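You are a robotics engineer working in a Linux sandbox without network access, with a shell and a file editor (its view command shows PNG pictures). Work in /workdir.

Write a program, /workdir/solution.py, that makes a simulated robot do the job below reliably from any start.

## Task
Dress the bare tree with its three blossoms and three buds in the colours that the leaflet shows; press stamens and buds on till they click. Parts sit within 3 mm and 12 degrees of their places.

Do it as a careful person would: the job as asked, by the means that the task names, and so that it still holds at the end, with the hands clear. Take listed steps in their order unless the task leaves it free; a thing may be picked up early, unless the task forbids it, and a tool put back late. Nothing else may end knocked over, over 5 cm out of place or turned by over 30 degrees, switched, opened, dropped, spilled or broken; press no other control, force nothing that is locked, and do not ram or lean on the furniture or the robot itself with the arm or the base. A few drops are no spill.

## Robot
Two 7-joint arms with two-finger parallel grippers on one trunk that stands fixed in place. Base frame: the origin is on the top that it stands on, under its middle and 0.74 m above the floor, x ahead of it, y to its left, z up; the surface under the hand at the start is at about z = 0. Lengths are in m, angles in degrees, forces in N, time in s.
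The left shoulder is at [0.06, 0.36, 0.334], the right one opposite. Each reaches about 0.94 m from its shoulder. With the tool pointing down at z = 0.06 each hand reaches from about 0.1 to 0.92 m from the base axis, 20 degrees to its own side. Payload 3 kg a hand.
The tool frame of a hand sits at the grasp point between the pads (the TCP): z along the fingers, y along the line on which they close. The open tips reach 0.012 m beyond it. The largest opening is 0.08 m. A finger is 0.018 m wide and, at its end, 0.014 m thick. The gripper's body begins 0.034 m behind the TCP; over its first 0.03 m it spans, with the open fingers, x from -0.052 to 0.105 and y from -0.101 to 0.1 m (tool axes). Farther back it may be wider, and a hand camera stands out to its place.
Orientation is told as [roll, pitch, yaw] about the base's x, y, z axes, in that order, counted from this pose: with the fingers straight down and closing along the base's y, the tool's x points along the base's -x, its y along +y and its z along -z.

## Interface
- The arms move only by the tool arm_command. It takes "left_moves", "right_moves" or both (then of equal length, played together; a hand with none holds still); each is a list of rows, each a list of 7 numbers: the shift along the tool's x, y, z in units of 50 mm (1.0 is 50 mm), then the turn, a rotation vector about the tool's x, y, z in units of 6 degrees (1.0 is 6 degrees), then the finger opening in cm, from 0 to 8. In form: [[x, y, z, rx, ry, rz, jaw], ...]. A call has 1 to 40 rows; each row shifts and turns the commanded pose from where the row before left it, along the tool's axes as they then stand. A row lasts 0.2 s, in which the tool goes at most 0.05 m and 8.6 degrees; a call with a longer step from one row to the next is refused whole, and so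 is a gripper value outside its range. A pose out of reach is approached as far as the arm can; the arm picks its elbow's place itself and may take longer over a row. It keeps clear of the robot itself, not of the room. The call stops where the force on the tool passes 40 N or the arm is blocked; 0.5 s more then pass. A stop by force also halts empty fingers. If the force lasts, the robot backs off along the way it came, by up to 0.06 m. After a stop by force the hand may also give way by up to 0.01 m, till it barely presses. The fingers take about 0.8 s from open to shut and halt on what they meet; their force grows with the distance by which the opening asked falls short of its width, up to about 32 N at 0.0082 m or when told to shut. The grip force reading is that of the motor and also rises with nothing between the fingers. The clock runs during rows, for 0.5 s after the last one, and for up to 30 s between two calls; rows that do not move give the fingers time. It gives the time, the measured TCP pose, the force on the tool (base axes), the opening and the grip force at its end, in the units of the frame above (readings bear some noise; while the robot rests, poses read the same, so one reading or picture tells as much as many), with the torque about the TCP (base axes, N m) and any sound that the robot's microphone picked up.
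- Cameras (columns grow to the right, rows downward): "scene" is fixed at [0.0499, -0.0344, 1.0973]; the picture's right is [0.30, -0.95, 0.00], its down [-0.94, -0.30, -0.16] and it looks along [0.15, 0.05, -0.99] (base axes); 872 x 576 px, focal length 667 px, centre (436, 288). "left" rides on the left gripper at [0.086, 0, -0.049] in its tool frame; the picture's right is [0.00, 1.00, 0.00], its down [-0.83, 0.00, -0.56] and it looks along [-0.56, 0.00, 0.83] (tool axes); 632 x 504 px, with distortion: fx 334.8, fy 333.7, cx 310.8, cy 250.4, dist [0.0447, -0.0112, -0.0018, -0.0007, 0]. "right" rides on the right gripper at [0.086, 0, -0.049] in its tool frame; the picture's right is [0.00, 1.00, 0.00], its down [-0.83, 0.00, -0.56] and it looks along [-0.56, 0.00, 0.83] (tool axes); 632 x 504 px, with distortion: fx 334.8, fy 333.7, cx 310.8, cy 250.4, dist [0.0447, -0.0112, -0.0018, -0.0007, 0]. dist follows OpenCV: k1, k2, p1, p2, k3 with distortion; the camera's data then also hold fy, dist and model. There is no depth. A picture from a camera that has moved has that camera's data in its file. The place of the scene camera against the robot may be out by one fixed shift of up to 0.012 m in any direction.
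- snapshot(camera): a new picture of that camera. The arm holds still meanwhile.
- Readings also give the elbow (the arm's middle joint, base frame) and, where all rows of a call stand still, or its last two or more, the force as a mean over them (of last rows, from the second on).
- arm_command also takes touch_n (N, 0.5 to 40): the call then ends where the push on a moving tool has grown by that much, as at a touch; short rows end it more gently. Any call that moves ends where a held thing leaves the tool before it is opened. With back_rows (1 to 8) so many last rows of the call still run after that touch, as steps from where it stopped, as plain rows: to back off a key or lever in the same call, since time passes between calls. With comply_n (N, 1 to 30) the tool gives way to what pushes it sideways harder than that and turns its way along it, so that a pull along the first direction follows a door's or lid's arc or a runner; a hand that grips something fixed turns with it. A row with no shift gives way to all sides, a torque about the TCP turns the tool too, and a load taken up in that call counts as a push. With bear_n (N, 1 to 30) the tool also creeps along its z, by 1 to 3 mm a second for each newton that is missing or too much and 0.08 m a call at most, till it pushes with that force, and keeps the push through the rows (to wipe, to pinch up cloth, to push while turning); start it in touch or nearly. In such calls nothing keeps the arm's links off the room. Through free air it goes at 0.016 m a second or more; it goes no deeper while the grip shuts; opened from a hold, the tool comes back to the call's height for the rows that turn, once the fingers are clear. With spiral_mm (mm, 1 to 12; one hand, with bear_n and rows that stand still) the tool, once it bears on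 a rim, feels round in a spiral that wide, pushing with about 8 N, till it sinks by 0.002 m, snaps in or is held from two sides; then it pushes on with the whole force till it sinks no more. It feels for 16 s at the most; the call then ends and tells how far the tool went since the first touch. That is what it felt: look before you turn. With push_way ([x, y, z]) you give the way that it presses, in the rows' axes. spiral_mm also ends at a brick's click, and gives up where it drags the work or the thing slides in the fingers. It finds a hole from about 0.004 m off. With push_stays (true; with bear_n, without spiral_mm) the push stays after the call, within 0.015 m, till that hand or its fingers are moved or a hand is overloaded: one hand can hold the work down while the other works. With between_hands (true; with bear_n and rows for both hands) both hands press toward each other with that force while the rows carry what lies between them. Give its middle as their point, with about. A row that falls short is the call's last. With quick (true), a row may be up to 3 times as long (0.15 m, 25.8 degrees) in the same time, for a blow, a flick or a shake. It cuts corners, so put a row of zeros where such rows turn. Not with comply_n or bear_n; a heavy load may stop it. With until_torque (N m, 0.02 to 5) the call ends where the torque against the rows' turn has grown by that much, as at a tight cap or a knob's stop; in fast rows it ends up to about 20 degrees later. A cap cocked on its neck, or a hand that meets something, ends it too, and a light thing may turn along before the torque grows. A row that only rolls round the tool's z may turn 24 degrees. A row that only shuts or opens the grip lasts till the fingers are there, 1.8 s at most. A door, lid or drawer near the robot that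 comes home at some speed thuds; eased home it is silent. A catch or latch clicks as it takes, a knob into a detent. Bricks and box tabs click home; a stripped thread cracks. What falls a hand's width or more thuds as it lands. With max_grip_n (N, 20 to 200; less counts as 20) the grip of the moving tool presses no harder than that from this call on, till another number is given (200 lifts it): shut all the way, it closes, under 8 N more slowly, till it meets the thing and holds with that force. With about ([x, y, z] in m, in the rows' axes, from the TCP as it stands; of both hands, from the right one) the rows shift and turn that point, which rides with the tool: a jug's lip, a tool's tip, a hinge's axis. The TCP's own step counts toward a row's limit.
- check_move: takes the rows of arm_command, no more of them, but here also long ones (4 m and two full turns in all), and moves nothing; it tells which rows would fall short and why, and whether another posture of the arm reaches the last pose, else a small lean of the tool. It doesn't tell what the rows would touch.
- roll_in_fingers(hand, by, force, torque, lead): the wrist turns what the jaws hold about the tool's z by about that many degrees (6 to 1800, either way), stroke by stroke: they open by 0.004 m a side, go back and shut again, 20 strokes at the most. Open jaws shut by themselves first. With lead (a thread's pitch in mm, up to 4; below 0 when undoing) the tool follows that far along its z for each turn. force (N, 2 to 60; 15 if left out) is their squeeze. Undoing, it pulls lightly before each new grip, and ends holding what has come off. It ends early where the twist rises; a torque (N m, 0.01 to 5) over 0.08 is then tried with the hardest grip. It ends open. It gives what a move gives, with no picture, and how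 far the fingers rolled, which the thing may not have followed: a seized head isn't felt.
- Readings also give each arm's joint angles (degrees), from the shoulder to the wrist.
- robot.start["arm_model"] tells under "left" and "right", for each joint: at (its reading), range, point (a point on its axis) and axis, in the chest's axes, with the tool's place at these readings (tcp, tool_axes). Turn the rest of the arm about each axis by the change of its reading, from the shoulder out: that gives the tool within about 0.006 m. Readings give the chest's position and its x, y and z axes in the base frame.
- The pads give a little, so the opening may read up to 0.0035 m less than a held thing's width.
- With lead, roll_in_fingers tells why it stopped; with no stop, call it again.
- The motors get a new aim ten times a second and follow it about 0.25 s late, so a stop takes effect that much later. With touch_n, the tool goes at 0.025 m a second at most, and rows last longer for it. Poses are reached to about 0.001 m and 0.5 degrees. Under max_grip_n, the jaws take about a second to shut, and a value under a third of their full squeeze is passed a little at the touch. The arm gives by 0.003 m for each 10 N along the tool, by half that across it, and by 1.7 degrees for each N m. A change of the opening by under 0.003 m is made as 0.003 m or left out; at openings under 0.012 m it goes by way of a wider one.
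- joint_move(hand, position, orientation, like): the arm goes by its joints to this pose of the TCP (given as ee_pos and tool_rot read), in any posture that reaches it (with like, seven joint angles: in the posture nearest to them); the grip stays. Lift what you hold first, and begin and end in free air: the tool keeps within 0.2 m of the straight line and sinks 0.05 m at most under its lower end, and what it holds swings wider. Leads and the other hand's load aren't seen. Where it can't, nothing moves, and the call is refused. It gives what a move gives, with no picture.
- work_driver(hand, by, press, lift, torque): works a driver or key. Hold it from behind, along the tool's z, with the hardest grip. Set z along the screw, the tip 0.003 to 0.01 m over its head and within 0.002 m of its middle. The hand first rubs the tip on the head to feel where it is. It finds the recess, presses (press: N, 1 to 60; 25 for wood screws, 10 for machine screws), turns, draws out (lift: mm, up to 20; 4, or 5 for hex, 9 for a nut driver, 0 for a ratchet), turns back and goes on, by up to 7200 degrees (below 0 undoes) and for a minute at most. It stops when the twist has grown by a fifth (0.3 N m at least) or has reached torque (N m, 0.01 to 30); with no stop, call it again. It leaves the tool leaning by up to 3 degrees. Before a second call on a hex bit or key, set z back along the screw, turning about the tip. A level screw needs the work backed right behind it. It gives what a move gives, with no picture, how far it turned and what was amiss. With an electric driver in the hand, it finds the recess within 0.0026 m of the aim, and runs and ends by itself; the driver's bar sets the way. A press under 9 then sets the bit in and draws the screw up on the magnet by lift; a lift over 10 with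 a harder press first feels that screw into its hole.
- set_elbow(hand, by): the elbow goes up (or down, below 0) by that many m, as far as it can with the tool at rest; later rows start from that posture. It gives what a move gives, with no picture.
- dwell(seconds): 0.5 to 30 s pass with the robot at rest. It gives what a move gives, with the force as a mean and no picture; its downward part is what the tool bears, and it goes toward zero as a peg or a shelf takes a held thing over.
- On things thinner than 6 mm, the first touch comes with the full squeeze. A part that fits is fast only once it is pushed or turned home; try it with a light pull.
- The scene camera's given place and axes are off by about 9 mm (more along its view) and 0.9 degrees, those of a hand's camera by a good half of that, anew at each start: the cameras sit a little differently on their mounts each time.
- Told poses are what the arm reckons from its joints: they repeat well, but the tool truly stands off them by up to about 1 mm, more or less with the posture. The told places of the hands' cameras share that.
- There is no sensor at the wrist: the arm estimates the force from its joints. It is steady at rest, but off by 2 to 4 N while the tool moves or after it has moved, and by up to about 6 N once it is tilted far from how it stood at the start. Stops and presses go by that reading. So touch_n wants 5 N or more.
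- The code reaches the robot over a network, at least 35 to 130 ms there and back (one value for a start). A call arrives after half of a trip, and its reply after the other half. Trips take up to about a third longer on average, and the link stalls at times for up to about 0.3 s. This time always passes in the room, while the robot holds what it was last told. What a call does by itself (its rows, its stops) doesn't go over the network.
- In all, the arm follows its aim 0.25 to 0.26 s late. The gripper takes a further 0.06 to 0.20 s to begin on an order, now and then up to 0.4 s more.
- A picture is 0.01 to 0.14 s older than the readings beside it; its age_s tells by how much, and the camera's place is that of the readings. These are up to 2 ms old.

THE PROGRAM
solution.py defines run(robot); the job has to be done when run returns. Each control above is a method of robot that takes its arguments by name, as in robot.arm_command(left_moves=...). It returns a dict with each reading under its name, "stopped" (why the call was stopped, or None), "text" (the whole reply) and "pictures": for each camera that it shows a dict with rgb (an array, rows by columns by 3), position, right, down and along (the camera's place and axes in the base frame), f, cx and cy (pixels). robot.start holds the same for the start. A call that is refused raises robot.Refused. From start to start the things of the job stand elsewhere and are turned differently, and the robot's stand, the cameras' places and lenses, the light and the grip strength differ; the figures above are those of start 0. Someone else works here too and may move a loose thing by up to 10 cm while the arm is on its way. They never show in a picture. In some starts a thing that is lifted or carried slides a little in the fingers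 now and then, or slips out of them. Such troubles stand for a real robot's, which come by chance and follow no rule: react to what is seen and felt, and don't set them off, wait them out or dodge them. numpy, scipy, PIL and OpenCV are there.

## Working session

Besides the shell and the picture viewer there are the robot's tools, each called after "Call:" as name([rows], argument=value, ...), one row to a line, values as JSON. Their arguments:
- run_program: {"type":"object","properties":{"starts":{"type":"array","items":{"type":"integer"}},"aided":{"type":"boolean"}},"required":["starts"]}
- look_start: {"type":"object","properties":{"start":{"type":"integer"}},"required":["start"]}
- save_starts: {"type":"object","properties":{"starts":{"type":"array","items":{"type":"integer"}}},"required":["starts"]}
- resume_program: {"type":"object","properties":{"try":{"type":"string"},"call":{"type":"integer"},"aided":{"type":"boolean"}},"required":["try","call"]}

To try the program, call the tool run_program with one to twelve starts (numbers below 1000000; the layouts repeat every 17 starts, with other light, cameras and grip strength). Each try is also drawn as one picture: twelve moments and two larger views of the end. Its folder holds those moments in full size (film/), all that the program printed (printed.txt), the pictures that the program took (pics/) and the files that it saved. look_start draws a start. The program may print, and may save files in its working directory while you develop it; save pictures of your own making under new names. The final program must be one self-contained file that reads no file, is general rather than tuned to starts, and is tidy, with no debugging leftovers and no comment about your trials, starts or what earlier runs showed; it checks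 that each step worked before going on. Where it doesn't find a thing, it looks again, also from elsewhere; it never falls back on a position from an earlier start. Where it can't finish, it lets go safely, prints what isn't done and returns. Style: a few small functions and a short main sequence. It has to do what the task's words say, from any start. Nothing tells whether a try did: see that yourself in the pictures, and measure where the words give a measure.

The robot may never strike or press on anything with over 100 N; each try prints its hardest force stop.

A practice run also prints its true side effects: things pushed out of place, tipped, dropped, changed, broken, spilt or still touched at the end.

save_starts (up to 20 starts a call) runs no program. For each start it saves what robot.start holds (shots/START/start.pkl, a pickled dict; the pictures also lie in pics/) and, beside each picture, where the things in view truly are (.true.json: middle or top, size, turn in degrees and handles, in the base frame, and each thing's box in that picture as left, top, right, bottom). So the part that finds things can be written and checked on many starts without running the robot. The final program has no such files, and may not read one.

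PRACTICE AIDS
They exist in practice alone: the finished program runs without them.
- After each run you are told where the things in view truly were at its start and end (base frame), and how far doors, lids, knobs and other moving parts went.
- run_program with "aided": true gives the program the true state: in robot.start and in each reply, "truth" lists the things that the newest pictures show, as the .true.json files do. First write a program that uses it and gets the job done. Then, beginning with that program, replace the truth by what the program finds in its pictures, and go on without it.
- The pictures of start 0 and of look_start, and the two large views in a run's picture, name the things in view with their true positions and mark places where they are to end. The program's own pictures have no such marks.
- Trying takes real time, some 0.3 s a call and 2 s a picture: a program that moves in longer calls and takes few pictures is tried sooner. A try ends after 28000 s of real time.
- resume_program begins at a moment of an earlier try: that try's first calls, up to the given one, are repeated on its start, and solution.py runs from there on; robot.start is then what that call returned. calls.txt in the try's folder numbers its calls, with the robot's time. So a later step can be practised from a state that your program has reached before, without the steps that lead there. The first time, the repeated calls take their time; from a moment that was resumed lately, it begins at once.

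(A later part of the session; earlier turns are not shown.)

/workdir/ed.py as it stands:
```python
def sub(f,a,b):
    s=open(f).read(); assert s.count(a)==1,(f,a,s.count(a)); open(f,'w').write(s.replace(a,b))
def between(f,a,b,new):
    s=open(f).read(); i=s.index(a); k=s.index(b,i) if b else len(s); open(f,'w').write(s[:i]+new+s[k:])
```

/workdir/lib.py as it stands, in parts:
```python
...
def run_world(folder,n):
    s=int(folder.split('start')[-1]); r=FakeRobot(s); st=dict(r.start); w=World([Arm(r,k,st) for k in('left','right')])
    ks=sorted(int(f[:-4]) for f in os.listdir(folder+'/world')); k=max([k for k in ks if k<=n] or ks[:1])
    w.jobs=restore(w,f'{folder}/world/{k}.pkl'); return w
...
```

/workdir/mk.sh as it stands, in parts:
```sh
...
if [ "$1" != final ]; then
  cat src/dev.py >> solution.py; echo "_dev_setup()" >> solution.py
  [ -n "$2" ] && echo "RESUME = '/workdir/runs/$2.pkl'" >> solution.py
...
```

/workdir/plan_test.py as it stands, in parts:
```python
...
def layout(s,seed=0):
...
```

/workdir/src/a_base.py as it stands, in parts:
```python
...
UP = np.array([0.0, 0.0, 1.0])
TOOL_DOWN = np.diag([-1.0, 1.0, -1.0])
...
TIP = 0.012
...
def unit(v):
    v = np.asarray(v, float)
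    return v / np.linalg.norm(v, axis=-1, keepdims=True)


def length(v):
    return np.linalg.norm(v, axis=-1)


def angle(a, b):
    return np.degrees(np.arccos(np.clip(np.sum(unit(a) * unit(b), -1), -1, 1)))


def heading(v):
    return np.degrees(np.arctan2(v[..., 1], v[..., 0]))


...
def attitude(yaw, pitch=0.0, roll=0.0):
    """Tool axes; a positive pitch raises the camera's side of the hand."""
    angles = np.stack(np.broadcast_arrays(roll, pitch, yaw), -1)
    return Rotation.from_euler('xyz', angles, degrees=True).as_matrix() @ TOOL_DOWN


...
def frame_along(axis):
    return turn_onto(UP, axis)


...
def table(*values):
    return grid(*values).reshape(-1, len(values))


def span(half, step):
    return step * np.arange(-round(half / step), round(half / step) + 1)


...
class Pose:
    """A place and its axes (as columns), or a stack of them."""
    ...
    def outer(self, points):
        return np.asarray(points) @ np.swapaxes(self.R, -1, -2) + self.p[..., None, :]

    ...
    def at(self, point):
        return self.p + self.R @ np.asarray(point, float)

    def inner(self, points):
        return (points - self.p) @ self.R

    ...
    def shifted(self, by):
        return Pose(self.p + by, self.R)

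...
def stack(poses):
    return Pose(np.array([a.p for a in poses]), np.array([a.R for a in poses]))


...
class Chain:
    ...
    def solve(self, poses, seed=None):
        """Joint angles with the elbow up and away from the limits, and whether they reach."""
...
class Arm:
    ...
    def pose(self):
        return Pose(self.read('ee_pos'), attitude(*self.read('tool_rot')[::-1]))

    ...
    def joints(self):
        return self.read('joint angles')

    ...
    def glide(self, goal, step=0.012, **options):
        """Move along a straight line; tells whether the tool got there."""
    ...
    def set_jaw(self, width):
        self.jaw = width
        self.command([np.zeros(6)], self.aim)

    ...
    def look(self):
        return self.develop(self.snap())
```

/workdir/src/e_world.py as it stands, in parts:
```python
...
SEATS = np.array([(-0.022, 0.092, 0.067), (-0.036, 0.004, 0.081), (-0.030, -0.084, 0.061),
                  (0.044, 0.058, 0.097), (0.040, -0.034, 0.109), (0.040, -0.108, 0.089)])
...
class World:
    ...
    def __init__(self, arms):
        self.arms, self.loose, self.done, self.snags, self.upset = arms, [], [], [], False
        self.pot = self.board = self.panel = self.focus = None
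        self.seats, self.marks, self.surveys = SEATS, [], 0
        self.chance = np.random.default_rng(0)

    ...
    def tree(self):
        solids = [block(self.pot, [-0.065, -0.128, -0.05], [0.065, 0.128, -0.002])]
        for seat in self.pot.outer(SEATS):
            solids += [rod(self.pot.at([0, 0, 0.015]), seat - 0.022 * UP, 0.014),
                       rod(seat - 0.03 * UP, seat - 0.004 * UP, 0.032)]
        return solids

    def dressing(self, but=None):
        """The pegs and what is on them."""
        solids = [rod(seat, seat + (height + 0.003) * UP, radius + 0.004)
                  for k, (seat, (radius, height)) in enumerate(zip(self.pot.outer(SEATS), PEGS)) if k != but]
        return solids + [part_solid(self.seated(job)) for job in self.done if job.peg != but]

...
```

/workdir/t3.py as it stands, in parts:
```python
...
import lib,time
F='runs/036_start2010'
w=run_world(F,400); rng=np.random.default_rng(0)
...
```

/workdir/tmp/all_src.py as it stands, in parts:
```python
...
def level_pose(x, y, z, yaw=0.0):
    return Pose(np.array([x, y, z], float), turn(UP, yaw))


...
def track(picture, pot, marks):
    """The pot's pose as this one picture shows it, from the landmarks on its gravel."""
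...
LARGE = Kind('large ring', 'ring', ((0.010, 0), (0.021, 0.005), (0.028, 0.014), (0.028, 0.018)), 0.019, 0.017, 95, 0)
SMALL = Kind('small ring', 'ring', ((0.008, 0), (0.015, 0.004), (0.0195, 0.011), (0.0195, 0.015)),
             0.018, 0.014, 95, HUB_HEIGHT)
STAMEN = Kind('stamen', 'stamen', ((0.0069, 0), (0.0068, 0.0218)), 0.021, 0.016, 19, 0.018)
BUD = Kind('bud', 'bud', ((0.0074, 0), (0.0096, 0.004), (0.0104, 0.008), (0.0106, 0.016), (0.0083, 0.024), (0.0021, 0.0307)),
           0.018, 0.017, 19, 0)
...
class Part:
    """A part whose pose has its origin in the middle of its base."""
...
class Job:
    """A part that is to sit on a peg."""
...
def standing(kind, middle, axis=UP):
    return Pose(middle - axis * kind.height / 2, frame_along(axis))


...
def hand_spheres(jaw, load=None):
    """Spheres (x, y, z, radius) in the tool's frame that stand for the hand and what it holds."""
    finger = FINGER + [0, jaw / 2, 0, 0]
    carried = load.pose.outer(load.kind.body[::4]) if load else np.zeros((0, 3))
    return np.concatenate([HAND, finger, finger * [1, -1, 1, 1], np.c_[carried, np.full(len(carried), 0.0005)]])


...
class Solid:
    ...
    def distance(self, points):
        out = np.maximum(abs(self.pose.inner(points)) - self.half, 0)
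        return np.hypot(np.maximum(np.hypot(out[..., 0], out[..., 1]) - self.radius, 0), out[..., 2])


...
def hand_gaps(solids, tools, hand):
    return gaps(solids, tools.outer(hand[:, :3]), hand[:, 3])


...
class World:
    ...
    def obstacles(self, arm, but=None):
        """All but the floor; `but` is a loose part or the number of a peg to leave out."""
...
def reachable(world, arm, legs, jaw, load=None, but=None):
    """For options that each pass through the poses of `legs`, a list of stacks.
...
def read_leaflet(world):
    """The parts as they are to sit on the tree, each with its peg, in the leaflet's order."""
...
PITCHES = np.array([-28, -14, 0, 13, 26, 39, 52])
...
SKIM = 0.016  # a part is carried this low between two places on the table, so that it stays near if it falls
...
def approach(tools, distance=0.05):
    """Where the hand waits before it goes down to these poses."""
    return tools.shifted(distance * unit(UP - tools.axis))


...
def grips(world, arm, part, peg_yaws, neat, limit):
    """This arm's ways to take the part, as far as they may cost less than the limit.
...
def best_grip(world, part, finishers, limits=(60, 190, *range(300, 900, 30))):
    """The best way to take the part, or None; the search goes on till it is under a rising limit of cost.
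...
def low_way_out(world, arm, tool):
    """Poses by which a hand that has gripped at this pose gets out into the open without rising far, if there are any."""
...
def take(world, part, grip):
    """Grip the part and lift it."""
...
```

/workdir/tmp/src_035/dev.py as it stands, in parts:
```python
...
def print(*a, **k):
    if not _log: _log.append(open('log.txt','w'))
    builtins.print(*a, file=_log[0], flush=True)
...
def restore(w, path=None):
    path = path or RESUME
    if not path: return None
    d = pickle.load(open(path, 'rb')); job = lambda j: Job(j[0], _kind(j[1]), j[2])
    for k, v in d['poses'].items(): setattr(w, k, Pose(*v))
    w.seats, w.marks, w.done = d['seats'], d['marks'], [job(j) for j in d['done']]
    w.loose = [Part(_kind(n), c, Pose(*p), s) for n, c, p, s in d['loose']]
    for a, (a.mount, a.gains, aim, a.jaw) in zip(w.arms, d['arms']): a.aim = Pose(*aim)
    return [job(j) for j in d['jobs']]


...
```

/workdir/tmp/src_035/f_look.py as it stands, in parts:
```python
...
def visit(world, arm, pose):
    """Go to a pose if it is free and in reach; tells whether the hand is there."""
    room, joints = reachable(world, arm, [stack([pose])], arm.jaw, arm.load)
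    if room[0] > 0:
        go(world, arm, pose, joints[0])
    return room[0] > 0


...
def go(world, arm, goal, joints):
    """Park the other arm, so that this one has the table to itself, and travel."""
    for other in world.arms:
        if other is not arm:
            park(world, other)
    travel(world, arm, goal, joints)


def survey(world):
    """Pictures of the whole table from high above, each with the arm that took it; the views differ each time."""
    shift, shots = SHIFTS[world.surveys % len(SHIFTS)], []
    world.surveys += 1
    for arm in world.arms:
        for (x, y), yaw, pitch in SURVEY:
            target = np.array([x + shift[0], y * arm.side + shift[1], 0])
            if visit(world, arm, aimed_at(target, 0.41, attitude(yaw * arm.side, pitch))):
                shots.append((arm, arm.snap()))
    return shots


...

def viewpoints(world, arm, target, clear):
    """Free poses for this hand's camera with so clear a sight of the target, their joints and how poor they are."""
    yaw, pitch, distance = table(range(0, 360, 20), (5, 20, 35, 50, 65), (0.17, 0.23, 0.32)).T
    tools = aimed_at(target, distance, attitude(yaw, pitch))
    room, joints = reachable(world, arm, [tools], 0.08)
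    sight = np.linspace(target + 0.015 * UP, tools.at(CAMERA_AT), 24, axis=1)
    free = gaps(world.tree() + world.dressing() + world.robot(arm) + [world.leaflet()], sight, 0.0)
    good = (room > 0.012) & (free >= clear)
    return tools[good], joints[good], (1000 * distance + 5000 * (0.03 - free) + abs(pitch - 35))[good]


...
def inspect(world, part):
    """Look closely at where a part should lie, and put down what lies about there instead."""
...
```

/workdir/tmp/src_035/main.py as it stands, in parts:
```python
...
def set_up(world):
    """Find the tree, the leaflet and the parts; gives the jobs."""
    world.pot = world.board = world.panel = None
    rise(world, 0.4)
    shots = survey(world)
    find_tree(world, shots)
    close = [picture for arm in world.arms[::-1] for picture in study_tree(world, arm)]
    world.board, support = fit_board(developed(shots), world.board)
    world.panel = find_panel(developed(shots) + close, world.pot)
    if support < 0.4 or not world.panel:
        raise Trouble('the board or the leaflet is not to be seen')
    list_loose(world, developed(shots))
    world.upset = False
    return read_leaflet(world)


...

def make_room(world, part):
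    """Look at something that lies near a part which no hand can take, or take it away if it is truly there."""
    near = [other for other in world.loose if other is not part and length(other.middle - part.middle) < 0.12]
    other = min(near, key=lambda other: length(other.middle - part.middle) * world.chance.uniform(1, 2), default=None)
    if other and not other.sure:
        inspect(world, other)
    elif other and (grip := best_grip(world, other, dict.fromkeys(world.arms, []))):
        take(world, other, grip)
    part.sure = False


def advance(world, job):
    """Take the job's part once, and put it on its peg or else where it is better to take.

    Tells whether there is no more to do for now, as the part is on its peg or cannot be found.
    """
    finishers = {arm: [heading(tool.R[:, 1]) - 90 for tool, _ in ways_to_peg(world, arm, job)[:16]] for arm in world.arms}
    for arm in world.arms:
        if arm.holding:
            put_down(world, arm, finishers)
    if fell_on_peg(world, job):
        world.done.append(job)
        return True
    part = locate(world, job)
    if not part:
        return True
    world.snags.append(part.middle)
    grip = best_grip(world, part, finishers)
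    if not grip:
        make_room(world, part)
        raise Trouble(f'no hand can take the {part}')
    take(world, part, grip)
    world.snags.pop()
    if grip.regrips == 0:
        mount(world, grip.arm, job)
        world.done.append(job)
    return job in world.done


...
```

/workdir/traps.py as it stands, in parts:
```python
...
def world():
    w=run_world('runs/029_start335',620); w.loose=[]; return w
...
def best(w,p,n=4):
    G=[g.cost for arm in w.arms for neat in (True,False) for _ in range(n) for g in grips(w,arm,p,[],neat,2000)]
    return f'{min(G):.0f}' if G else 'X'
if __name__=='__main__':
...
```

```bash
cd /workdir && cat > t8.py <<'E'
from lib import *
F='runs/036_start2010'
w=run_world(F,380)
part=Part(STAMEN,'yellow',Pose(np.array([0.2322,0.0039,0.0159]),frame_along(unit([-0.7697,0.6385,0]))),True)
w.loose=[p for p in w.loose if length(p.middle-part.middle)>0.02]; print([(str(p),p.middle) for p in w.loose])
for it in range(3):
    w.loose.append(part)
    g=best_grip(w,part,dict.fromkeys(w.arms,[0])); w.loose.remove(part); arm=g.arm; arm.load=g.load; arm.state[arm.name+'_width']=0.013
    print(arm.name,round(g.cost),g.tool.p,Rotation.from_matrix(g.tool.R@TOOL_DOWN).as_euler('xyz',degrees=True).round(),g.joints.round())
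    low, shifts = approach(g.tool, SKIM), table(span(0.045, 0.015), span(0.045, 0.015), [0])
    T=stack([low.shifted(s) for s in shifts]); obs=w.obstacles(arm)
    print((hand_gaps(obs,T,hand_spheres(0.013,arm.load))*1000).round().reshape(7,7)[:5])
    room,J=reachable(w,arm,[T],0.013,arm.load); print((room*1000).round().reshape(7,7)[:5]); print(J.round().reshape(7,7,7)[:4,3]); print(low_way_out(w,arm,g.tool) and 'ok')
    arm.load=None
E
OMP_NUM_THREADS=1 python t8.py
```

```text
[('pink bud', array([ 0.1726, -0.2043,  0.0106])), ('pink bud', array([ 0.2053, -0.3094,  0.018 ])), ('pink bud', array([ 0.5199, -0.056 ,  0.009 ])), ('white large ring', array([ 0.1488, -0.2089,  0.009 ]))]
left 487 [0.219  0.012  0.0251] [  2. -12. -13.] [ 70.   8.  -8. 158. -49.  12.  97.]
[[-18. -18. -18. -18. -17.  -8.   3.]
 [-11. -13. -13.  -9.  -4.   4.  13.]
 [  4.   2.   2.   5.   5.   1.   3.]
 [ -6.  -3.   0.   3.  -6.  -6.  -6.]
 [ -6.  -8. -12. -11.  -7.  -6.  -6.]]
[[  -18.   -18.   -18.   -18.   -17.    -8. -1000.]
 [  -11.   -13.   -13.    -9.    -4. -1000. -1000.]
 [    4.     2.     2.     5. -1000. -1000. -1000.]
 [   -6.    -3.     0.     3.    -6.    -6.    -6.]
 [   -6.    -8.   -12.   -11.    -7.    -6.    -6.]]
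[[  0.   0.   0.   0.   0.   0.   0.]
 [  0.   0.   0.   0.   0.   0.   0.]
 [ 89.  16. -25. 156. -51.   5. 103.]
 [ 89.  17. -26. 156. -47.   4.  98.]]
None
left 460 [0.2232 0.0105 0.0259] [   2.   41. -150.] [ 86.  15.  -6. 146. -54.  48. -23.]
[[-32. -32. -32. -32. -28. -39. -52.]
 [-26. -26. -24. -20. -21. -34. -47.]
 [-11. -11. -10.  -6. -14. -27. -38.]
 [  4.   4.   5.   7.  -5. -16. -26.]
 [ -3.  -3.  -1.  -0. -12. -17. -18.]]
[[-32. -32. -32. -32. -28. -39. -52.]
 [-26. -26. -24. -20. -21. -34. -47.]
 [-11. -11. -10.  -6. -14. -27. -38.]
 [ -5.   1.   5.   7.  -5. -16. -26.]
 [ -3.  -3.  -1.  -0. -12. -17. -18.]]
[[  0.   0.   0.   0.   0.   0.   0.]
 [  0.   0.   0.   0.   0.   0.   0.]
 [  0.   0.   0.   0.   0.   0.   0.]
 [ 87.  21.  -9. 145. -58.  44. -20.]]
ok
left 467 [0.2212 0.0092 0.026 ] [   2.   39. -148.] [ 86.  15.  -6. 146. -52.  48. -24.]
[[-32. -32. -32. -32. -28. -32. -46.]
 [-25. -27. -26. -22. -15. -25. -38.]
 [-11. -12. -11.  -7.  -5. -17. -27.]
 [  4.   3.   4.   7.  -1.  -9. -15.]
 [ -4.  -4.  -2.  -2. -13. -18. -18.]]
[[-32. -32. -32. -32. -28. -32. -46.]
 [-25. -27. -26. -22. -15. -25. -38.]
 [-11. -12. -11.  -7.  -5. -17. -27.]
 [ -6.  -0.   4.   7.  -1.  -9. -15.]
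 [ -4.  -4.  -2.  -2. -13. -18. -18.]]
[[  0.   0.   0.   0.   0.   0.   0.]
 [  0.   0.   0.   0.   0.   0.   0.]
 [  0.   0.   0.   0.   0.   0.   0.]
 [ 86.  21.  -9. 145. -55.  44. -20.]]
ok
```

```bash
cd /workdir && cat > t9.py <<'E'
from plan_test import *
def best(w,p,n=2):
    G=[g.cost for arm in w.arms for neat in (True,False) for _ in range(n) for g in grips(w,arm,p,[],neat,2000)]
    return f'{min(G):.0f}' if G else 'X'
rings=[Job(p,k,'x') for k in(LARGE,SMALL,STAMEN) for p in range(3)]
if sys.argv[1]=='a':
  for s in range(17):
    r,w=layout(s,1); out=[]
    for p in list(w.loose):
        q=w.pot.inner(p.middle)
        if p.kind.family!='ring' and abs(q[0])<0.16 and abs(q[1])<0.18:
            if q[0]>0 and s>3: continue
            w.done=[]; a=best(w,p,1); keep=w.loose; w.loose=[x for x in keep if x.kind.family!='ring']; w.done=rings; b=best(w,p,1); w.loose=keep
            out.append(f'{p.kind.name} {np.round(q[:2]*1000)} bare {a} dressed {b}')
    print(s,w.pot.p[:2],' | '.join(out),flush=True)
else:
  for s in (4,1,0,13):
    r,w=layout(s,1)
    for kind,ax in ((BUD,[0,1,0]),(STAMEN,[0,1,0]),(STAMEN,[0,0,1])):
      for done in ([],rings):
        w.done=done; out=[]
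        for y in span(0.12,0.04):
            m=w.pot.p+[-0.065-kind.radius,y,0]; m[2]=0.009+(kind.height/2 if ax[2] else kind.radius)
            p=Part(kind,'x',standing(kind,m,unit(ax)),True); w.loose=[p]; out.append(best(w,p,1))
        print(s,kind.name,ax,'dressed' if done else 'bare   ',out,flush=True)
E
export OMP_NUM_THREADS=1; (timeout 550 python t9.py a > tmp/pa.txt 2>&1 & timeout 550 python t9.py b > tmp/pb.txt 2>&1; wait); cat tmp/pa.txt tmp/pb.txt
```

```text
0 [ 0.32 -0.13] stamen [ 131. -175.] bare 279 dressed 326
1 [0.32 0.02] stamen [-102. -100.] bare 467 dressed 328 | stamen [119. 121.] bare 264 dressed 178 | bud [-114.  -55.] bare 424 dressed 443
2 [0.32 0.07] bud [ 129. -151.] bare 176 dressed 175 | bud [-135. -157.] bare 342 dressed 341
3 [0.32 0.02] stamen [111.  80.] bare 373 dressed 377
4 [0.32 0.07] stamen [-96. -59.] bare 395 dressed 483
5 [ 0.32 -0.03] 
6 [0.32 0.07] 
7 [ 0.27 -0.03] stamen [-137. -116.] bare 374 dressed 403 | stamen [-100. -114.] bare 504 dressed 486
8 [0.32 0.07] 
9 [ 0.32 -0.03] stamen [-143.  -93.] bare 330 dressed 320
10 [ 0.32 -0.03] stamen [-143.  -59.] bare 281 dressed 271 | bud [-100. -122.] bare 381 dressed 374
11 [ 0.32 -0.03] 
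12 [ 0.32 -0.03] stamen [-145. -170.] bare 366 dressed 364 | bud [ -74. -169.] bare 302 dressed 362
13 [0.27 0.02] 
14 [0.32 0.07] bud [-107.  -59.] bare 406 dressed 410
15 [0.32 0.07] bud [-101.  -90.] bare 409 dressed 482
16 [ 0.32 -0.03] 
4 bud [0, 1, 0] bare    ['448', 'X', 'X', 'X', '800', '825', 'X']
4 bud [0, 1, 0] dressed ['728', 'X', 'X', 'X', 'X', 'X', 'X']
4 stamen [0, 1, 0] bare    ['597', 'X', 'X', 'X', 'X', 'X', 'X']
4 stamen [0, 1, 0] dressed ['X', 'X', 'X', 'X', 'X', 'X', 'X']
4 stamen [0, 0, 1] bare    ['481', 'X', 'X', 'X', 'X', 'X', 'X']
4 stamen [0, 0, 1] dressed ['X', 'X', 'X', 'X', 'X', 'X', 'X']
1 bud [0, 1, 0] bare    ['471', '764', 'X', 'X', 'X', '726', '469']
1 bud [0, 1, 0] dressed ['745', 'X', 'X', 'X', 'X', 'X', '611']
1 stamen [0, 1, 0] bare    ['599', 'X', 'X', 'X', 'X', 'X', 'X']
1 stamen [0, 1, 0] dressed ['X', 'X', 'X', 'X', 'X', 'X', 'X']
1 stamen [0, 0, 1] bare    ['544', 'X', 'X', 'X', 'X', 'X', 'X']
1 stamen [0, 0, 1] dressed ['X', 'X', 'X', 'X', 'X', 'X', '670']
0 bud [0, 1, 0] bare    ['X', 'X', 'X', 'X', 'X', 'X', '457']
0 bud [0, 1, 0] dressed ['X', 'X', 'X', 'X', 'X', 'X', '557']
0 stamen [0, 1, 0] bare    ['X', 'X', 'X', 'X', 'X', 'X', '658']
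0 stamen [0, 1, 0] dressed ['X', 'X', 'X', 'X', 'X', 'X', '863']
0 stamen [0, 0, 1] bare    ['X', 'X', 'X', 'X', 'X', '623', 'X']
0 stamen [0, 0, 1] dressed ['X', 'X', 'X', 'X', 'X', 'X', '658']
13 bud [0, 1, 0] bare    ['X', 'X', 'X', 'X', 'X', 'X', 'X']
13 bud [0, 1, 0] dressed ['X', 'X', 'X', 'X', 'X', 'X', 'X']
13 stamen [0, 1, 0] bare    ['X', 'X', 'X', 'X', 'X', 'X', 'X']
13 stamen [0, 1, 0] dressed ['X', 'X', 'X', 'X', 'X', 'X', 'X']
13 stamen [0, 0, 1] bare    ['X', 'X', 'X', 'X', 'X', 'X', 'X']
13 stamen [0, 0, 1] dressed ['X', 'X', 'X', 'X', 'X', 'X', 'X']
```

```bash
cd /workdir && sed -n 75,200p src/b_fit.py; cat src/c_scene.py; ls *.py
```

```text
    return start.moved(change), np.sum(abs(gap - slope @ step) < 0.8) / max(sum(seen), 20)


# ---------------------------------------------------------------- the tree

GRAVEL_HALF = np.array([0.057, 0.122, 0.0])
GRAVEL_LEVEL = 0.046


def level_pose(x, y, z, yaw=0.0):
    return Pose(np.array([x, y, z], float), turn(UP, yaw))


def in_plain_view(picture, pixels):
    """Which pixels lie in the picture, above the fingers or between them."""
    between = abs(pixels[..., 0] - picture.middle[0]) < 1560 * picture.opening
    return picture.shows(pixels) & ((pixels[..., 1] < 365) | between)


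def top_view(picture, places):
    """The colours on a grid of places, and which of them are in plain view."""
    pixels = picture.project(places)
    return lookup(picture.rgb, pixels), in_plain_view(picture, pixels)


def best_rectangle(evidence, places, half, yaws):
    """The level pose of the rectangle that has most evidence inside and least around it."""
    step = places[1, 0, 0] - places[0, 0, 0]
    offsets = grid(*[span(length(half) + 0.03, step)] * 2, [0])[:, :, 0]
    found = []
    for yaw in yaws:
        beyond = np.max(abs(offsets @ turn(UP, yaw))[..., :2] - half[:2], -1)
        inside, around = beyond < 0, (beyond > 0) & (beyond < 0.03)
        response = cv2.filter2D(evidence, -1, inside / inside.sum() - around / around.sum(),
                                borderType=cv2.BORDER_CONSTANT)
        found.append((response.max(), yaw, *places.reshape(-1, 3)[response.argmax()]))
    response, yaw, *place = max(found)
    return level_pose(*place, yaw), response


def find_pot(pictures):
    """The pose of the speckled gravel bed, or None."""
    places = grid(span(0.36, 0.002) + 0.35, span(0.55, 0.002), [GRAVEL_LEVEL])[:, :, 0]
    speckled, seen = 0, 0.01
    for picture in pictures:
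        colours, shown = top_view(picture, places)
        light = np.log(colours.sum(-1) + 20)
        grain = cv2.medianBlur(abs(light - cv2.blur(light, (5, 5))), 5)
        speckled, seen = speckled + (grain > 0.05) * shown, seen + shown
    pot, response = best_rectangle(speckled / seen, places, GRAVEL_HALF, range(-90, 90, 5))
    return pot if response > 0.3 else None


def fit_pot(pictures, pot):
    return fit_outline(pictures, [corners(GRAVEL_HALF)], lambda rgb: -blueness(rgb), 0.2, pot,
                       [0.02, 0.02, 0, 0, 0, 5], (24, 16, 10, 6, 3, 2))


def pebbles(picture, pot, margin=0.015):
    """Bearings and descriptors of marks on the gravel."""
    places = pot.outer(grid(*[span(half + margin, 0.0004) for half in GRAVEL_HALF[:2]], [0])[:, :, 0])
    colours, shown = top_view(picture, places)
    grey = np.clip(colours.mean(-1), 0, 255).astype(np.uint8)
    marks, descriptors = cv2.SIFT_create(contrastThreshold=0.03).detectAndCompute(grey, shown.astype(np.uint8))
    if len(marks) < 10:
        return np.zeros((0, 3)), np.zeros((0, 128), np.float32)
    return picture.bearings(picture.project(lookup(places, cv2.KeyPoint_convert(marks)[None])[0])), descriptors


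def landmarks(picture, pot):
    """The marks on the gravel with their places in the pot's frame."""
    rays, signs = pebbles(picture, pot, -0.003)
    return pot.inner(picture.meet(rays, pot.p[2])), signs


def pair_up(first, second):
    pairs = cv2.BFMatcher().knnMatch(first, second, k=2) if min(len(first), len(second)) > 1 else []
    return np.array([(a.queryIdx, a.trainIdx) for a, b in pairs if a.distance < 0.7 * b.distance], int).reshape(-1, 2).T


def calibrate(pictures, pot):
    """The camera's mount and the gravel's level that make all views of the gravel agree."""
    marks, links = [pebbles(picture, pot) for picture in pictures], []
    for (one, (rays, signs)), (two, (others, counter)) in itertools.combinations(zip(pictures, marks), 2):
        i, k = pair_up(signs, counter)
        if len(i) >= 15:
            flat = [1000 * picture.meet(b, pot.p[2])[:, :2] for picture, b in ((one, rays[i]), (two, others[k]))]
            agree = cv2.findHomography(*flat, cv2.RANSAC, 0.5)[1][:, 0] > 0
            links += [(one, rays[i][agree], two, others[k][agree])] if agree.sum() >= 12 else []
    if len(links) < 6:
        raise Trouble('the gravel is not seen well enough to calibrate a camera')

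    def gaps(x):
        for picture in pictures:
            picture.camera = picture.told.moved(x)
        return np.concatenate([one.meet(a, x[6]) - two.meet(b, x[6]) for one, a, two, b in links])[:, :2].ravel()

    best = least_squares(gaps, np.r_[np.zeros(6), pot.p[2]], loss='soft_l1', f_scale=0.0003, x_scale=0.001).x
    gaps(best)
    return best[:6], best[6]


def track(picture, pot, marks):
    """The pot's pose as this one picture shows it, from the landmarks on its gravel."""
    rays, signs = pebbles(picture, pot, 0.03)
    pairs = [(pair_up(signs, known), places) for places, known in marks]
    rays, places = np.concatenate([rays[i] for (i, _), _ in pairs]), np.concatenate([p[k] for (_, k), p in pairs])
    flat = [1000 * points[:, :2] for points in (places, picture.meet(rays, pot.p[2]))]
    agree = cv2.estimateAffinePartial2D(*flat, ransacReprojThreshold=1)[1][:, 0] > 0 if len(rays) > 30 else []
    if sum(agree) < 30:
        raise Upset('the gravel is not where it was')

    def gaps(x):
        seen = picture.camera.inner(pot.moved(x).outer(places[agree]))
        return np.r_[(seen / seen[:, 2:] - rays[agree])[:, :2].ravel(), x[2], 0.2 * x[3:5]]

    return pot.moved(least_squares(gaps, np.zeros(6), loss='soft_l1', f_scale=0.002, x_scale=0.001).x)

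# ---------------------------------------------------------------- board and leaflet

BOARD_HALF = np.array([0.15, 0.38, 0.0])
BOARD_LEVEL = 0.009
PANEL_LEVEL = 0.059
PANEL_SCALE = 0.548
PAGE = turn([0, 1, 0], -60)


def blobs(mask, least, closing=1):
    """The convex hulls of the mask's patches that cover at least so many pixels."""
    mask = cv2.morphologyEx(mask.astype(np.uint8), cv2.MORPH_CLOSE, np.ones((closing, closing)))
    hulls = map(cv2.convexHull, cv2.findContours(mask, cv2.RETR_EXTERNAL, cv2.CHAIN_APPROX_SIMPLE)[0])
    return [hull for hull in hulls if cv2.contourArea(hull) >= least]


def middle_of(hull):
    moments = cv2.moments(hull)
    return np.array([moments['m10'], moments['m01']]) / moments['m00']


def find_board(pictures, pot):
    """The rough pose of the board under the pot, which is bluer than the gravel."""
    places = grid(span(0.3, 0.005) + pot.p[0], span(0.65, 0.005) + pot.p[1], [BOARD_LEVEL])[:, :, 0]
    grey, seen = 0, 0.01
    for picture in pictures:
        colours, shown = top_view(picture, places)
        grey, seen = grey + np.clip(blueness(colours) + 0.15, 0, 0.25) * shown, seen + shown
    return best_rectangle(grey / seen, places, BOARD_HALF, heading(pot.R[:, 0]) + span(6, 3))[0]


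def fit_board(pictures, start):
    return fit_outline(pictures, [corners(BOARD_HALF)], blueness, 0.1, start, [0.02, 0.02, 0, 0, 0, 3], (16, 8, 4, 2))


def grey_balance(pictures, places):
    """Gains that make these grey places look neutral to the camera that took the pictures."""
    views = [top_view(picture, places[None]) for picture in pictures]
    colours = np.concatenate([np.zeros((1, 3))] + [colours[shown] for colours, shown in views]) + 1
    return np.median(colours[:, 1:2] / colours, 0).astype(np.float32)


def fit_panel(pictures, start):
    frame = corners([0.0342, 0.0685, 0]) @ PAGE.T
    return fit_outline(pictures, [frame], lambda rgb: -np.log(rgb[..., 0] + 6), 0.4, start,
                       [0.02, 0.02, 0.002, 0, 0, 10], (14, 9, 5, 3, 2, 1.5))


def find_panel(pictures, pot):
    """The level pose at the middle of the leaflet's blue-framed view from above, or None."""
    fits = []
    for picture in pictures:
        for hull in blobs(blueness(picture.rgb) > 0.2, 1200, 9):
            place = picture.on_level(middle_of(hull), PANEL_LEVEL)[0]
            if pot.inner(place)[0] > 0.1 and picture.shows(hull).all():
                fits.append(fit_panel([picture], Pose(place, pot.R)))
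    panel, support = max(fits, key=lambda fit: fit[1], default=(None, 0))
    return panel if support > 0.6 else None

aim_test.py
bal.py
base.py
bf.py
cal.py
drop.py
dropw.py
ed.py
exp1.py
exp2.py
exp3.py
exp4.py
exp5.py
exp6.py
exp7.py
exp8.py
exp9.py
flip.py
flip2.py
geo.py
grip_map.py
jm.py
jspeed.py
lib.py
main.py
mont.py
old6.py
ph0.py
ph1.py
ph2.py
ph3.py
ph4.py
ph5.py
plan_test.py
sheet.py
sheetp.py
show.py
slips.py
sm.py
solution.py
su.py
t.py
t1.py
t2.py
t3.py
t4.py
t5.py
t6.py
t7.py
t8.py
t9.py
traps.py
walls.py
why.py
why2.py
why3.py
yawt.py
```

```bash
cd /workdir && python - <<'E'
from ed import *
open('src/i_room.py','w').write('''

# ---------------------------------------------------------------- freeing a part that no hand can take

NUDGE = 0.035


def way_to_nudge(world, side, end):
    """The arm, pose and joints for pushing one long side of the pot near one end with shut fingertips, or None."""
    R, hand = attitude(*table(range(0, 360, 15), PITCHES, span(24, 12)).T), hand_spheres(0)
    (pot, *branches), out = world.tree(), side * world.pot.R[:, 0]
    tools = Pose(world.pot.at([0.085 * side, 0.11 * end, -0.02]) - TIP * R[..., 2], R)
    tools = tools.shifted(np.outer(0.005 - hand_gaps([pot], tools, hand), out))
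    spare = hand_gaps(branches + world.dressing(), tools.shifted(-0.005 * out), hand)
    ways = []
    for arm in world.arms:
        room, joints = reachable(world, arm, [approach(tools), tools], 0)
        follows = arm.chain.solve(tools.shifted(-NUDGE * out), joints)[1]
        merit = np.minimum(spare, 0.02) + 3 * room - 0.0001 * angle(tools.axis, -UP)
        ways += [(merit[k], arm, tools[k], joints[k]) for k in np.flatnonzero((room > 0.002) & (spare > 0.002) & follows)]
    return max(ways, key=lambda way: way[0])[1:] if ways else None


def nudge_pot(world, side, near_end):
    """Slide the pot a little away from this side, corner by corner."""
    world.nudges += side
    for end in (near_end, -near_end):
        if way := way_to_nudge(world, side, end):
            arm, tool, joints = way
            arm.set_jaw(0)
            go(world, arm, approach(tool), joints)
            if arm.glide(tool, 0.005, touch_n=8):
                arm.glide(tool.shifted(-side * (NUDGE + 0.005) * world.pot.R[:, 0]), 0.002, touch_n=15)
                arm.glide(tool)
            arm.glide(approach(tool))
            follow_pot(world)


def make_room(world, part):
    """Move the pot off a part that lies against it; else look at something near the part, or take that away."""
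    place = world.pot.inner(part.middle)
    near = [other for other in world.loose if other is not part and length(other.middle - part.middle) < 0.12]
    other = min(near, key=lambda other: length(other.middle - part.middle) * world.chance.uniform(1, 2), default=None)
    part.sure = False
    if (abs(place[:2]) < [0.1, 0.14]).all() and place[2] < 0 and world.nudges * place[0] <= 0:
        nudge_pot(world, *np.sign(place[:2]))
    elif other and not other.sure:
        inspect(world, other)
    elif other and (grip := best_grip(world, other, dict.fromkeys(world.arms, []))):
        take(world, other, grip)
''')
between('main.py','def make_room(world, part):','def advance(world, job):','')
sub('main.py',"""    for arm in world.arms:
        if visit(world, arm, Pose(world.pot.p + 0.2 * UP, attitude(heading(world.pot.p - arm.chain.shoulder) / 2))):
            pot = track(arm.look(), world.pot, world.marks)
            world.pot = level_pose(*pot.p, heading(pot.R[:, 0]))
            break
""","    follow_pot(world)\n")
sub('src/f_look.py',"def viewpoints(world, arm, target, clear):",'''def follow_pot(world):
    """Measure the pot afresh from above."""
    for arm in sorted(world.arms, key=lambda arm: length(arm.pose.p - world.pot.p)):
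        if visit(world, arm, Pose(world.pot.p + 0.2 * UP, attitude(heading(world.pot.p - arm.chain.shoulder) / 2))):
            pot = track(arm.look(), world.pot, world.marks)
            world.pot = level_pose(*pot.p, heading(pot.R[:, 0]))
            return


def viewpoints(world, arm, target, clear):''')
sub('src/e_world.py',"self.seats, self.marks, self.surveys = SEATS, [], 0","self.seats, self.marks, self.surveys, self.nudges = SEATS, [], 0, 0")
sub('src/c_scene.py',"span(6, 3)","span(15, 3)")
E
grep -n "def advance" -B6 -A3 main.py
cat > t10.py <<'E'
from plan_test import *
rings=[Job(p,k,'x') for k in(LARGE,SMALL,STAMEN) for p in range(3)]+[Job(p,BUD,'x') for p in(3,4)]
for s in map(int,sys.argv[1:]):
    r,w=layout(s,1); w.loose=[]; w.done=rings; out=[]
    for side in(-1,1):
        for end in(-1,1):
            t=time.time(); way=way_to_nudge(w,side,end)
            if way:
                a,tool,j=way; sp=hand_gaps(w.tree()[1:]+w.dressing(),stack([tool]),hand_spheres(0))[0]
                out.append(f'{side},{end}: {a.name[0]} {Rotation.from_matrix(tool.R@TOOL_DOWN).as_euler("xyz",degrees=True).round()} {w.pot.inner(tool.p)[0]:.3f} sp {sp*1000:.0f}')
            else: out.append(f'{side},{end}: none')
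    print(s,w.pot.p[:2],' | '.join(out),f'{time.time()-t:.0f}s',flush=True)
E
export OMP_NUM_THREADS=1; (python t10.py 0 1 4 > tmp/pa.txt 2>&1 & python t10.py 5 7 13 > tmp/pb.txt 2>&1; wait); cat tmp/pa.txt tmp/pb.txt
```

```text
62-            list_loose(world, developed(survey(world)))
63-        elif doubtful:
64-            inspect(world, doubtful[0])
65-    return None
66-
67-
68:def advance(world, job):
69-    """Take the job's part once, and put it on its peg or else where it is better to take.
70-
71-    Tells whether there is no more to do for now, as the part is on its peg or cannot be found.
0 [ 0.32 -0.13] -1,-1: none | -1,1: r [  24.   13. -165.] -0.084 sp 10 | 1,-1: r [-24.  39. -75.] 0.089 sp 10 | 1,1: l [-24.  39.  -0.] 0.087 sp 23 1s
1 [0.32 0.02] -1,-1: l [-24.  26. 150.] -0.088 sp 10 | -1,1: none | 1,-1: l [-24.  39. -75.] 0.089 sp 10 | 1,1: l [-24.  39.  -0.] 0.087 sp 23 1s
4 [0.32 0.07] -1,-1: l [-24.  26. 150.] -0.088 sp 10 | -1,1: none | 1,-1: l [-24.  39. -75.] 0.089 sp 10 | 1,1: l [-24.  39.  -0.] 0.087 sp 23 1s
5 [ 0.32 -0.03] -1,-1: l [-24.  39. 135.] -0.089 sp 10 | -1,1: r [  24.   26. -150.] -0.088 sp 12 | 1,-1: l [-24.  39. -75.] 0.089 sp 10 | 1,1: l [-24.  39.  -0.] 0.087 sp 23 2s
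7 [ 0.27 -0.03] -1,-1: none | -1,1: none | 1,-1: l [-24.  39. -75.] 0.089 sp 10 | 1,1: l [-24.  39.  -0.] 0.087 sp 23 1s
13 [0.27 0.02] -1,-1: none | -1,1: none | 1,-1: l [-24.  39. -75.] 0.089 sp 10 | 1,1: l [-24.  39.  -0.] 0.087 sp 23 1s
```

```bash
cd /workdir && python - <<'E'
from ed import *
between('src/i_room.py','def way_to_nudge(world, side, end):','def nudge_pot(','''def way_to_nudge(world, side, end):
    """The arm, pose and joints for pushing a long side of the pot near one end with one finger of the open hand, or None."""
    yaw, pitch, roll, finger = table(range(0, 360, 15), PITCHES, span(24, 12), [-0.047, 0.047]).T
    R, hand = attitude(yaw, pitch, roll), hand_spheres(0.08)
    (pot, *branches), out = world.tree(), side * world.pot.R[:, 0]
    tools = Pose(world.pot.at([0.085 * side, 0.11 * end, -0.018]) - TIP * R[..., 2] - finger[:, None] * R[..., 1], R)
    gap = hand_gaps([pot], tools, hand)
    tools = tools.shifted(np.outer(0.005 - gap, out))[gap > 0.003]
    spare = hand_gaps(branches + world.dressing(), tools.shifted(-0.005 * out), hand)
    ways = []
    for arm in world.arms:
        room, joints = reachable(world, arm, [approach(tools), tools, tools.shifted(0.002 * out)], 0.08)
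        merit = np.minimum(spare, 0.02) + 3 * room - 0.0001 * angle(tools.axis, -UP)
        ways += [(merit[k], arm, tools[k], joints[k]) for k in np.flatnonzero((room > 0.002) & (spare > 0.002))]
    return max(ways, key=lambda way: way[0])[1:] if ways else None


''')
sub('src/i_room.py',"arm.set_jaw(0)\n","arm.set_jaw(0.08)\n")
sub('src/i_room.py',"[approach(tools), tools, tools.shifted(0.002 * out)]","[approach(tools), tools]")
sub('t10.py',"hand_spheres(0))[0]","hand_spheres(0.08))[0]; P=tool.outer(hand_spheres(0.08)[:,:3]); c=hand_spheres(0.08)[(w.tree()[0].distance(P)-hand_spheres(0.08)[:,3]).argmin()]; cw=w.pot.inner(tool.at(c[:3]))")
sub('t10.py',"{w.pot.inner(tool.p)[0]:.3f} sp","{np.round(cw*1000)} {np.round(c[:3]*1000)} sp")
E
export OMP_NUM_THREADS=1; (python t10.py 0 1 4 > tmp/pa.txt 2>&1 & python t10.py 5 7 13 > tmp/pb.txt 2>&1; wait); cat tmp/pa.txt tmp/pb.txt
```

```text
0 [ 0.32 -0.13] -1,-1: none | -1,1: l [   0.   26. -165.] [-70. 106. -14.] [ 8. 54. 12.] sp 19 | 1,-1: r [ 12.  52. -60.] [  69. -132.    3.] [  9. -64. -15.] sp 19 | 1,1: l [   0.  -28. -105.] [ 68. 127.   6.] [  0. -64. -15.] sp 21 1s
1 [0.32 0.02] -1,-1: l [  0.  39. 180.] [ -70. -116.  -12.] [  8. -40.  12.] sp 22 | -1,1: r [  0.  13. 180.] [-70. 116. -16.] [ 8. 40. 12.] sp 12 | 1,-1: l [ 12.  52. -60.] [  69. -132.    3.] [  9. -64. -15.] sp 19 | 1,1: l [   0.  -28. -105.] [ 68. 127.   6.] [  0. -64. -15.] sp 21 1s
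4 [0.32 0.07] -1,-1: l [  0.  39. 180.] [ -70. -116.  -12.] [  8. -40.  12.] sp 22 | -1,1: none | 1,-1: l [ 12.  52. -60.] [  69. -132.    3.] [  9. -64. -15.] sp 19 | 1,1: l [   0.  -28. -105.] [ 68. 127.   6.] [  0. -64. -15.] sp 21 1s
5 [ 0.32 -0.03] -1,-1: l [ 12.  26. 180.] [ -70. -104.  -15.] [  8. -54.  12.] sp 5 | -1,1: r [   0.   26. -165.] [-70. 106. -14.] [ 8. 54. 12.] sp 19 | 1,-1: r [ 12.  52. -60.] [  69. -132.    3.] [  9. -64. -15.] sp 19 | 1,1: l [   0.  -28. -105.] [ 68. 127.   6.] [  0. -64. -15.] sp 21 1s
7 [ 0.27 -0.03] -1,-1: none | -1,1: r [   0.   26. -165.] [-70. 106. -14.] [ 8. 54. 12.] sp 19 | 1,-1: l [ 12.  52. -75.] [  68. -128.    3.] [  9. -64. -15.] sp 21 | 1,1: l [   0.  -28. -105.] [ 68. 127.   6.] [  0. -64. -15.] sp 21 1s
13 [0.27 0.02] -1,-1: none | -1,1: r [ -12.   26. -165.] [-70. 106. -15.] [ 8. 54. 12.] sp 9 | 1,-1: l [ 12.  52. -60.] [  69. -132.    3.] [  9. -64. -15.] sp 19 | 1,1: l [   0.  -28. -105.] [ 68. 127.   6.] [  0. -64. -15.] sp 21 1s
```

```bash
cd /workdir && python - <<'E'
from ed import *
between('src/i_room.py','def nudge_pot(','    elif other and not other.sure:','''def nudge_pot(world, side, near_end):
    """Slide the pot a little away from this side, corner by corner; tells whether a hand got to it."""
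    way = None
    for end in (near_end, -near_end):
        if way := way_to_nudge(world, side, end):
            arm, tool, joints = way
            arm.set_jaw(0.08)
            go(world, arm, approach(tool), joints)
            if arm.glide(tool, 0.005, touch_n=8):
                arm.glide(tool.shifted(-side * (NUDGE + 0.005) * world.pot.R[:, 0]), 0.002, touch_n=15)
                arm.glide(tool)
            arm.glide(approach(tool))
            follow_pot(world)


def make_room(world, part):
    """Move the pot off a part that lies against it; else look at something near the part, or take that away."""
    place, moved = world.pot.inner(part.middle), -world.pot.inner(world.pot_home)
    near = [other for other in world.loose if other is not part and length(other.middle - part.middle) < 0.12]
    other = min(near, key=lambda other: length(other.middle - part.middle) * world.chance.uniform(1, 2), default=None)
    part.sure = False
    side, end = np.sign(place[:2])
    if (abs(place[:2]) < [0.1, 0.14]).all() and place[2] < 0 and -side * moved[0] < NUDGE / 2:
        nudge_pot(world, side, end)
''')
sub('src/i_room.py','''corner by corner; tells whether a hand got to it."""
    way = None
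''','''corner by corner."""
''')
sub('src/e_world.py',"self.seats, self.marks, self.surveys, self.nudges = SEATS, [], 0, 0","self.seats, self.marks, self.surveys = SEATS, [], 0")
sub('src/e_world.py',"self.pot = self.board = self.panel = self.focus = None","self.pot = self.pot_home = self.board = self.panel = self.focus = None")
sub('main.py',"    world.upset = False\n    return read_leaflet(world)","    world.pot_home, world.upset = world.pot.p, False\n    return read_leaflet(world)")
sub('src/dev.py',"    w.seats, w.marks, w.done =","    w.pot_home = w.pot.p\n    w.seats, w.marks, w.done =")
E
cat src/i_room.py; ls runs/036_start2010/world; sed -n 390,397p runs/036_start2010/calls.txt; bash mk.sh dev 036_start2010/world/380
```

```text
# ---------------------------------------------------------------- freeing a part that no hand can take

NUDGE = 0.035


def way_to_nudge(world, side, end):
    """The arm, pose and joints for pushing a long side of the pot near one end with one finger of the open hand, or None."""
    yaw, pitch, roll, finger = table(range(0, 360, 15), PITCHES, span(24, 12), [-0.047, 0.047]).T
    R, hand = attitude(yaw, pitch, roll), hand_spheres(0.08)
    (pot, *branches), out = world.tree(), side * world.pot.R[:, 0]
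    tools = Pose(world.pot.at([0.085 * side, 0.11 * end, -0.018]) - TIP * R[..., 2] - finger[:, None] * R[..., 1], R)
    gap = hand_gaps([pot], tools, hand)
    tools = tools.shifted(np.outer(0.005 - gap, out))[gap > 0.003]
    spare = hand_gaps(branches + world.dressing(), tools.shifted(-0.005 * out), hand)
    ways = []
    for arm in world.arms:
        room, joints = reachable(world, arm, [approach(tools), tools], 0.08)
        merit = np.minimum(spare, 0.02) + 3 * room - 0.0001 * angle(tools.axis, -UP)
        ways += [(merit[k], arm, tools[k], joints[k]) for k in np.flatnonzero((room > 0.002) & (spare > 0.002))]
    return max(ways, key=lambda way: way[0])[1:] if ways else None


def nudge_pot(world, side, near_end):
    """Slide the pot a little away from this side, corner by corner."""
    for end in (near_end, -near_end):
        if way := way_to_nudge(world, side, end):
            arm, tool, joints = way
            arm.set_jaw(0.08)
            go(world, arm, approach(tool), joints)
            if arm.glide(tool, 0.005, touch_n=8):
                arm.glide(tool.shifted(-side * (NUDGE + 0.005) * world.pot.R[:, 0]), 0.002, touch_n=15)
                arm.glide(tool)
            arm.glide(approach(tool))
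            follow_pot(world)


def make_room(world, part):
    """Move the pot off a part that lies against it; else look at something near the part, or take that away."""
    place, moved = world.pot.inner(part.middle), -world.pot.inner(world.pot_home)
    near = [other for other in world.loose if other is not part and length(other.middle - part.middle) < 0.12]
    other = min(near, key=lambda other: length(other.middle - part.middle) * world.chance.uniform(1, 2), default=None)
    part.sure = False
    side, end = np.sign(place[:2])
    if (abs(place[:2]) < [0.1, 0.14]).all() and place[2] < 0 and -side * moved[0] < NUDGE / 2:
        nudge_pot(world, side, end)
    elif other and not other.sure:
        inspect(world, other)
    elif other and (grip := best_grip(world, other, dict.fromkeys(world.arms, []))):
        take(world, other, grip)
138.pkl
194.pkl
239.pkl
266.pkl
314.pkl
380.pkl
450.pkl
47.pkl
519.pkl
583.pkl
659.pkl
71.pkl
720.pkl
95.pkl
390 589.9 s arm_command
391 590.9 s arm_command
392 592.6 s arm_command
393 594.6 s joint_move
394 596.2 s joint_move
395 596.3 s snapshot
396 599.1 s joint_move
397 599.2 s snapshot
1951 solution.py
```

Call:
resume_program(try="036_start2010", call=394, aided=true)

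```text
start 2010: the program ran to its end; ended at 1139 s after 289 calls; force stops 0; side effects: none; picture: runs/037_start2010/film.png
truly, at the start (base frame, m): large petal ring middle [0.477, 0.269, 0.018], turned -166.0 degrees; small petal ring middle [0.19, 0.207, 0.011], turned 49.0 degrees; large petal ring middle [0.471, 0.156, 0.018], turned 113.0 degrees; small petal ring middle [0.346, 0.459, 0.012], turned -46.0 degrees; large petal ring middle [0.192, 0.304, 0.015], turned 147.0 degrees; small petal ring middle [0.28, 0.262, 0.017], turned -38.0 degrees; stamen middle [0.298, -0.292, 0.016], turned -118.0 degrees; flower bud middle [0.52, -0.053, 0.01], turned 0.0 degrees; stamen middle [0.187, -0.147, 0.007], turned 112.0 degrees; flower bud middle [0.21, -0.308, 0.019], turned 110.0 degrees; stamen middle [0.224, 0.011, 0.016], turned -129.0 degrees; flower bud middle [0.172, -0.204, 0.011], turned -7.0 degrees; blossom tree leaflet middle [0.63, 0.07, 0.133], turned -90.0 degrees; bare tree middle [0.322, 0.07, 0.087], turned -90.0 degrees; grey project board middle [0.35, 0.07, 0.005], turned -90.0 degrees
truly, at the end (base frame, m): large petal ring middle [0.333, 0.164, 0.122], turned 54.0 degrees; small petal ring middle [0.332, 0.164, 0.13], turned 123.0 degrees; large petal ring middle [0.318, 0.076, 0.136], turned 128.0 degrees; small petal ring middle [0.318, 0.077, 0.144], turned -18.0 degrees; large petal ring middle [0.324, -0.011, 0.116], turned -85.0 degrees; small petal ring middle [0.323, -0.011, 0.124], turned -88.0 degrees; stamen middle [0.332, 0.165, 0.142], turned 47.0 degrees; flower bud middle [0.394, 0.038, 0.171], turned -2.0 degrees; stamen middle [0.318, 0.077, 0.156], turned 158.0 degrees; flower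 bud middle [0.398, 0.13, 0.159], turned -26.0 degrees; stamen middle [0.324, -0.011, 0.136], turned -66.0 degrees; flower bud middle [0.393, -0.036, 0.151], turned -179.0 degrees
```

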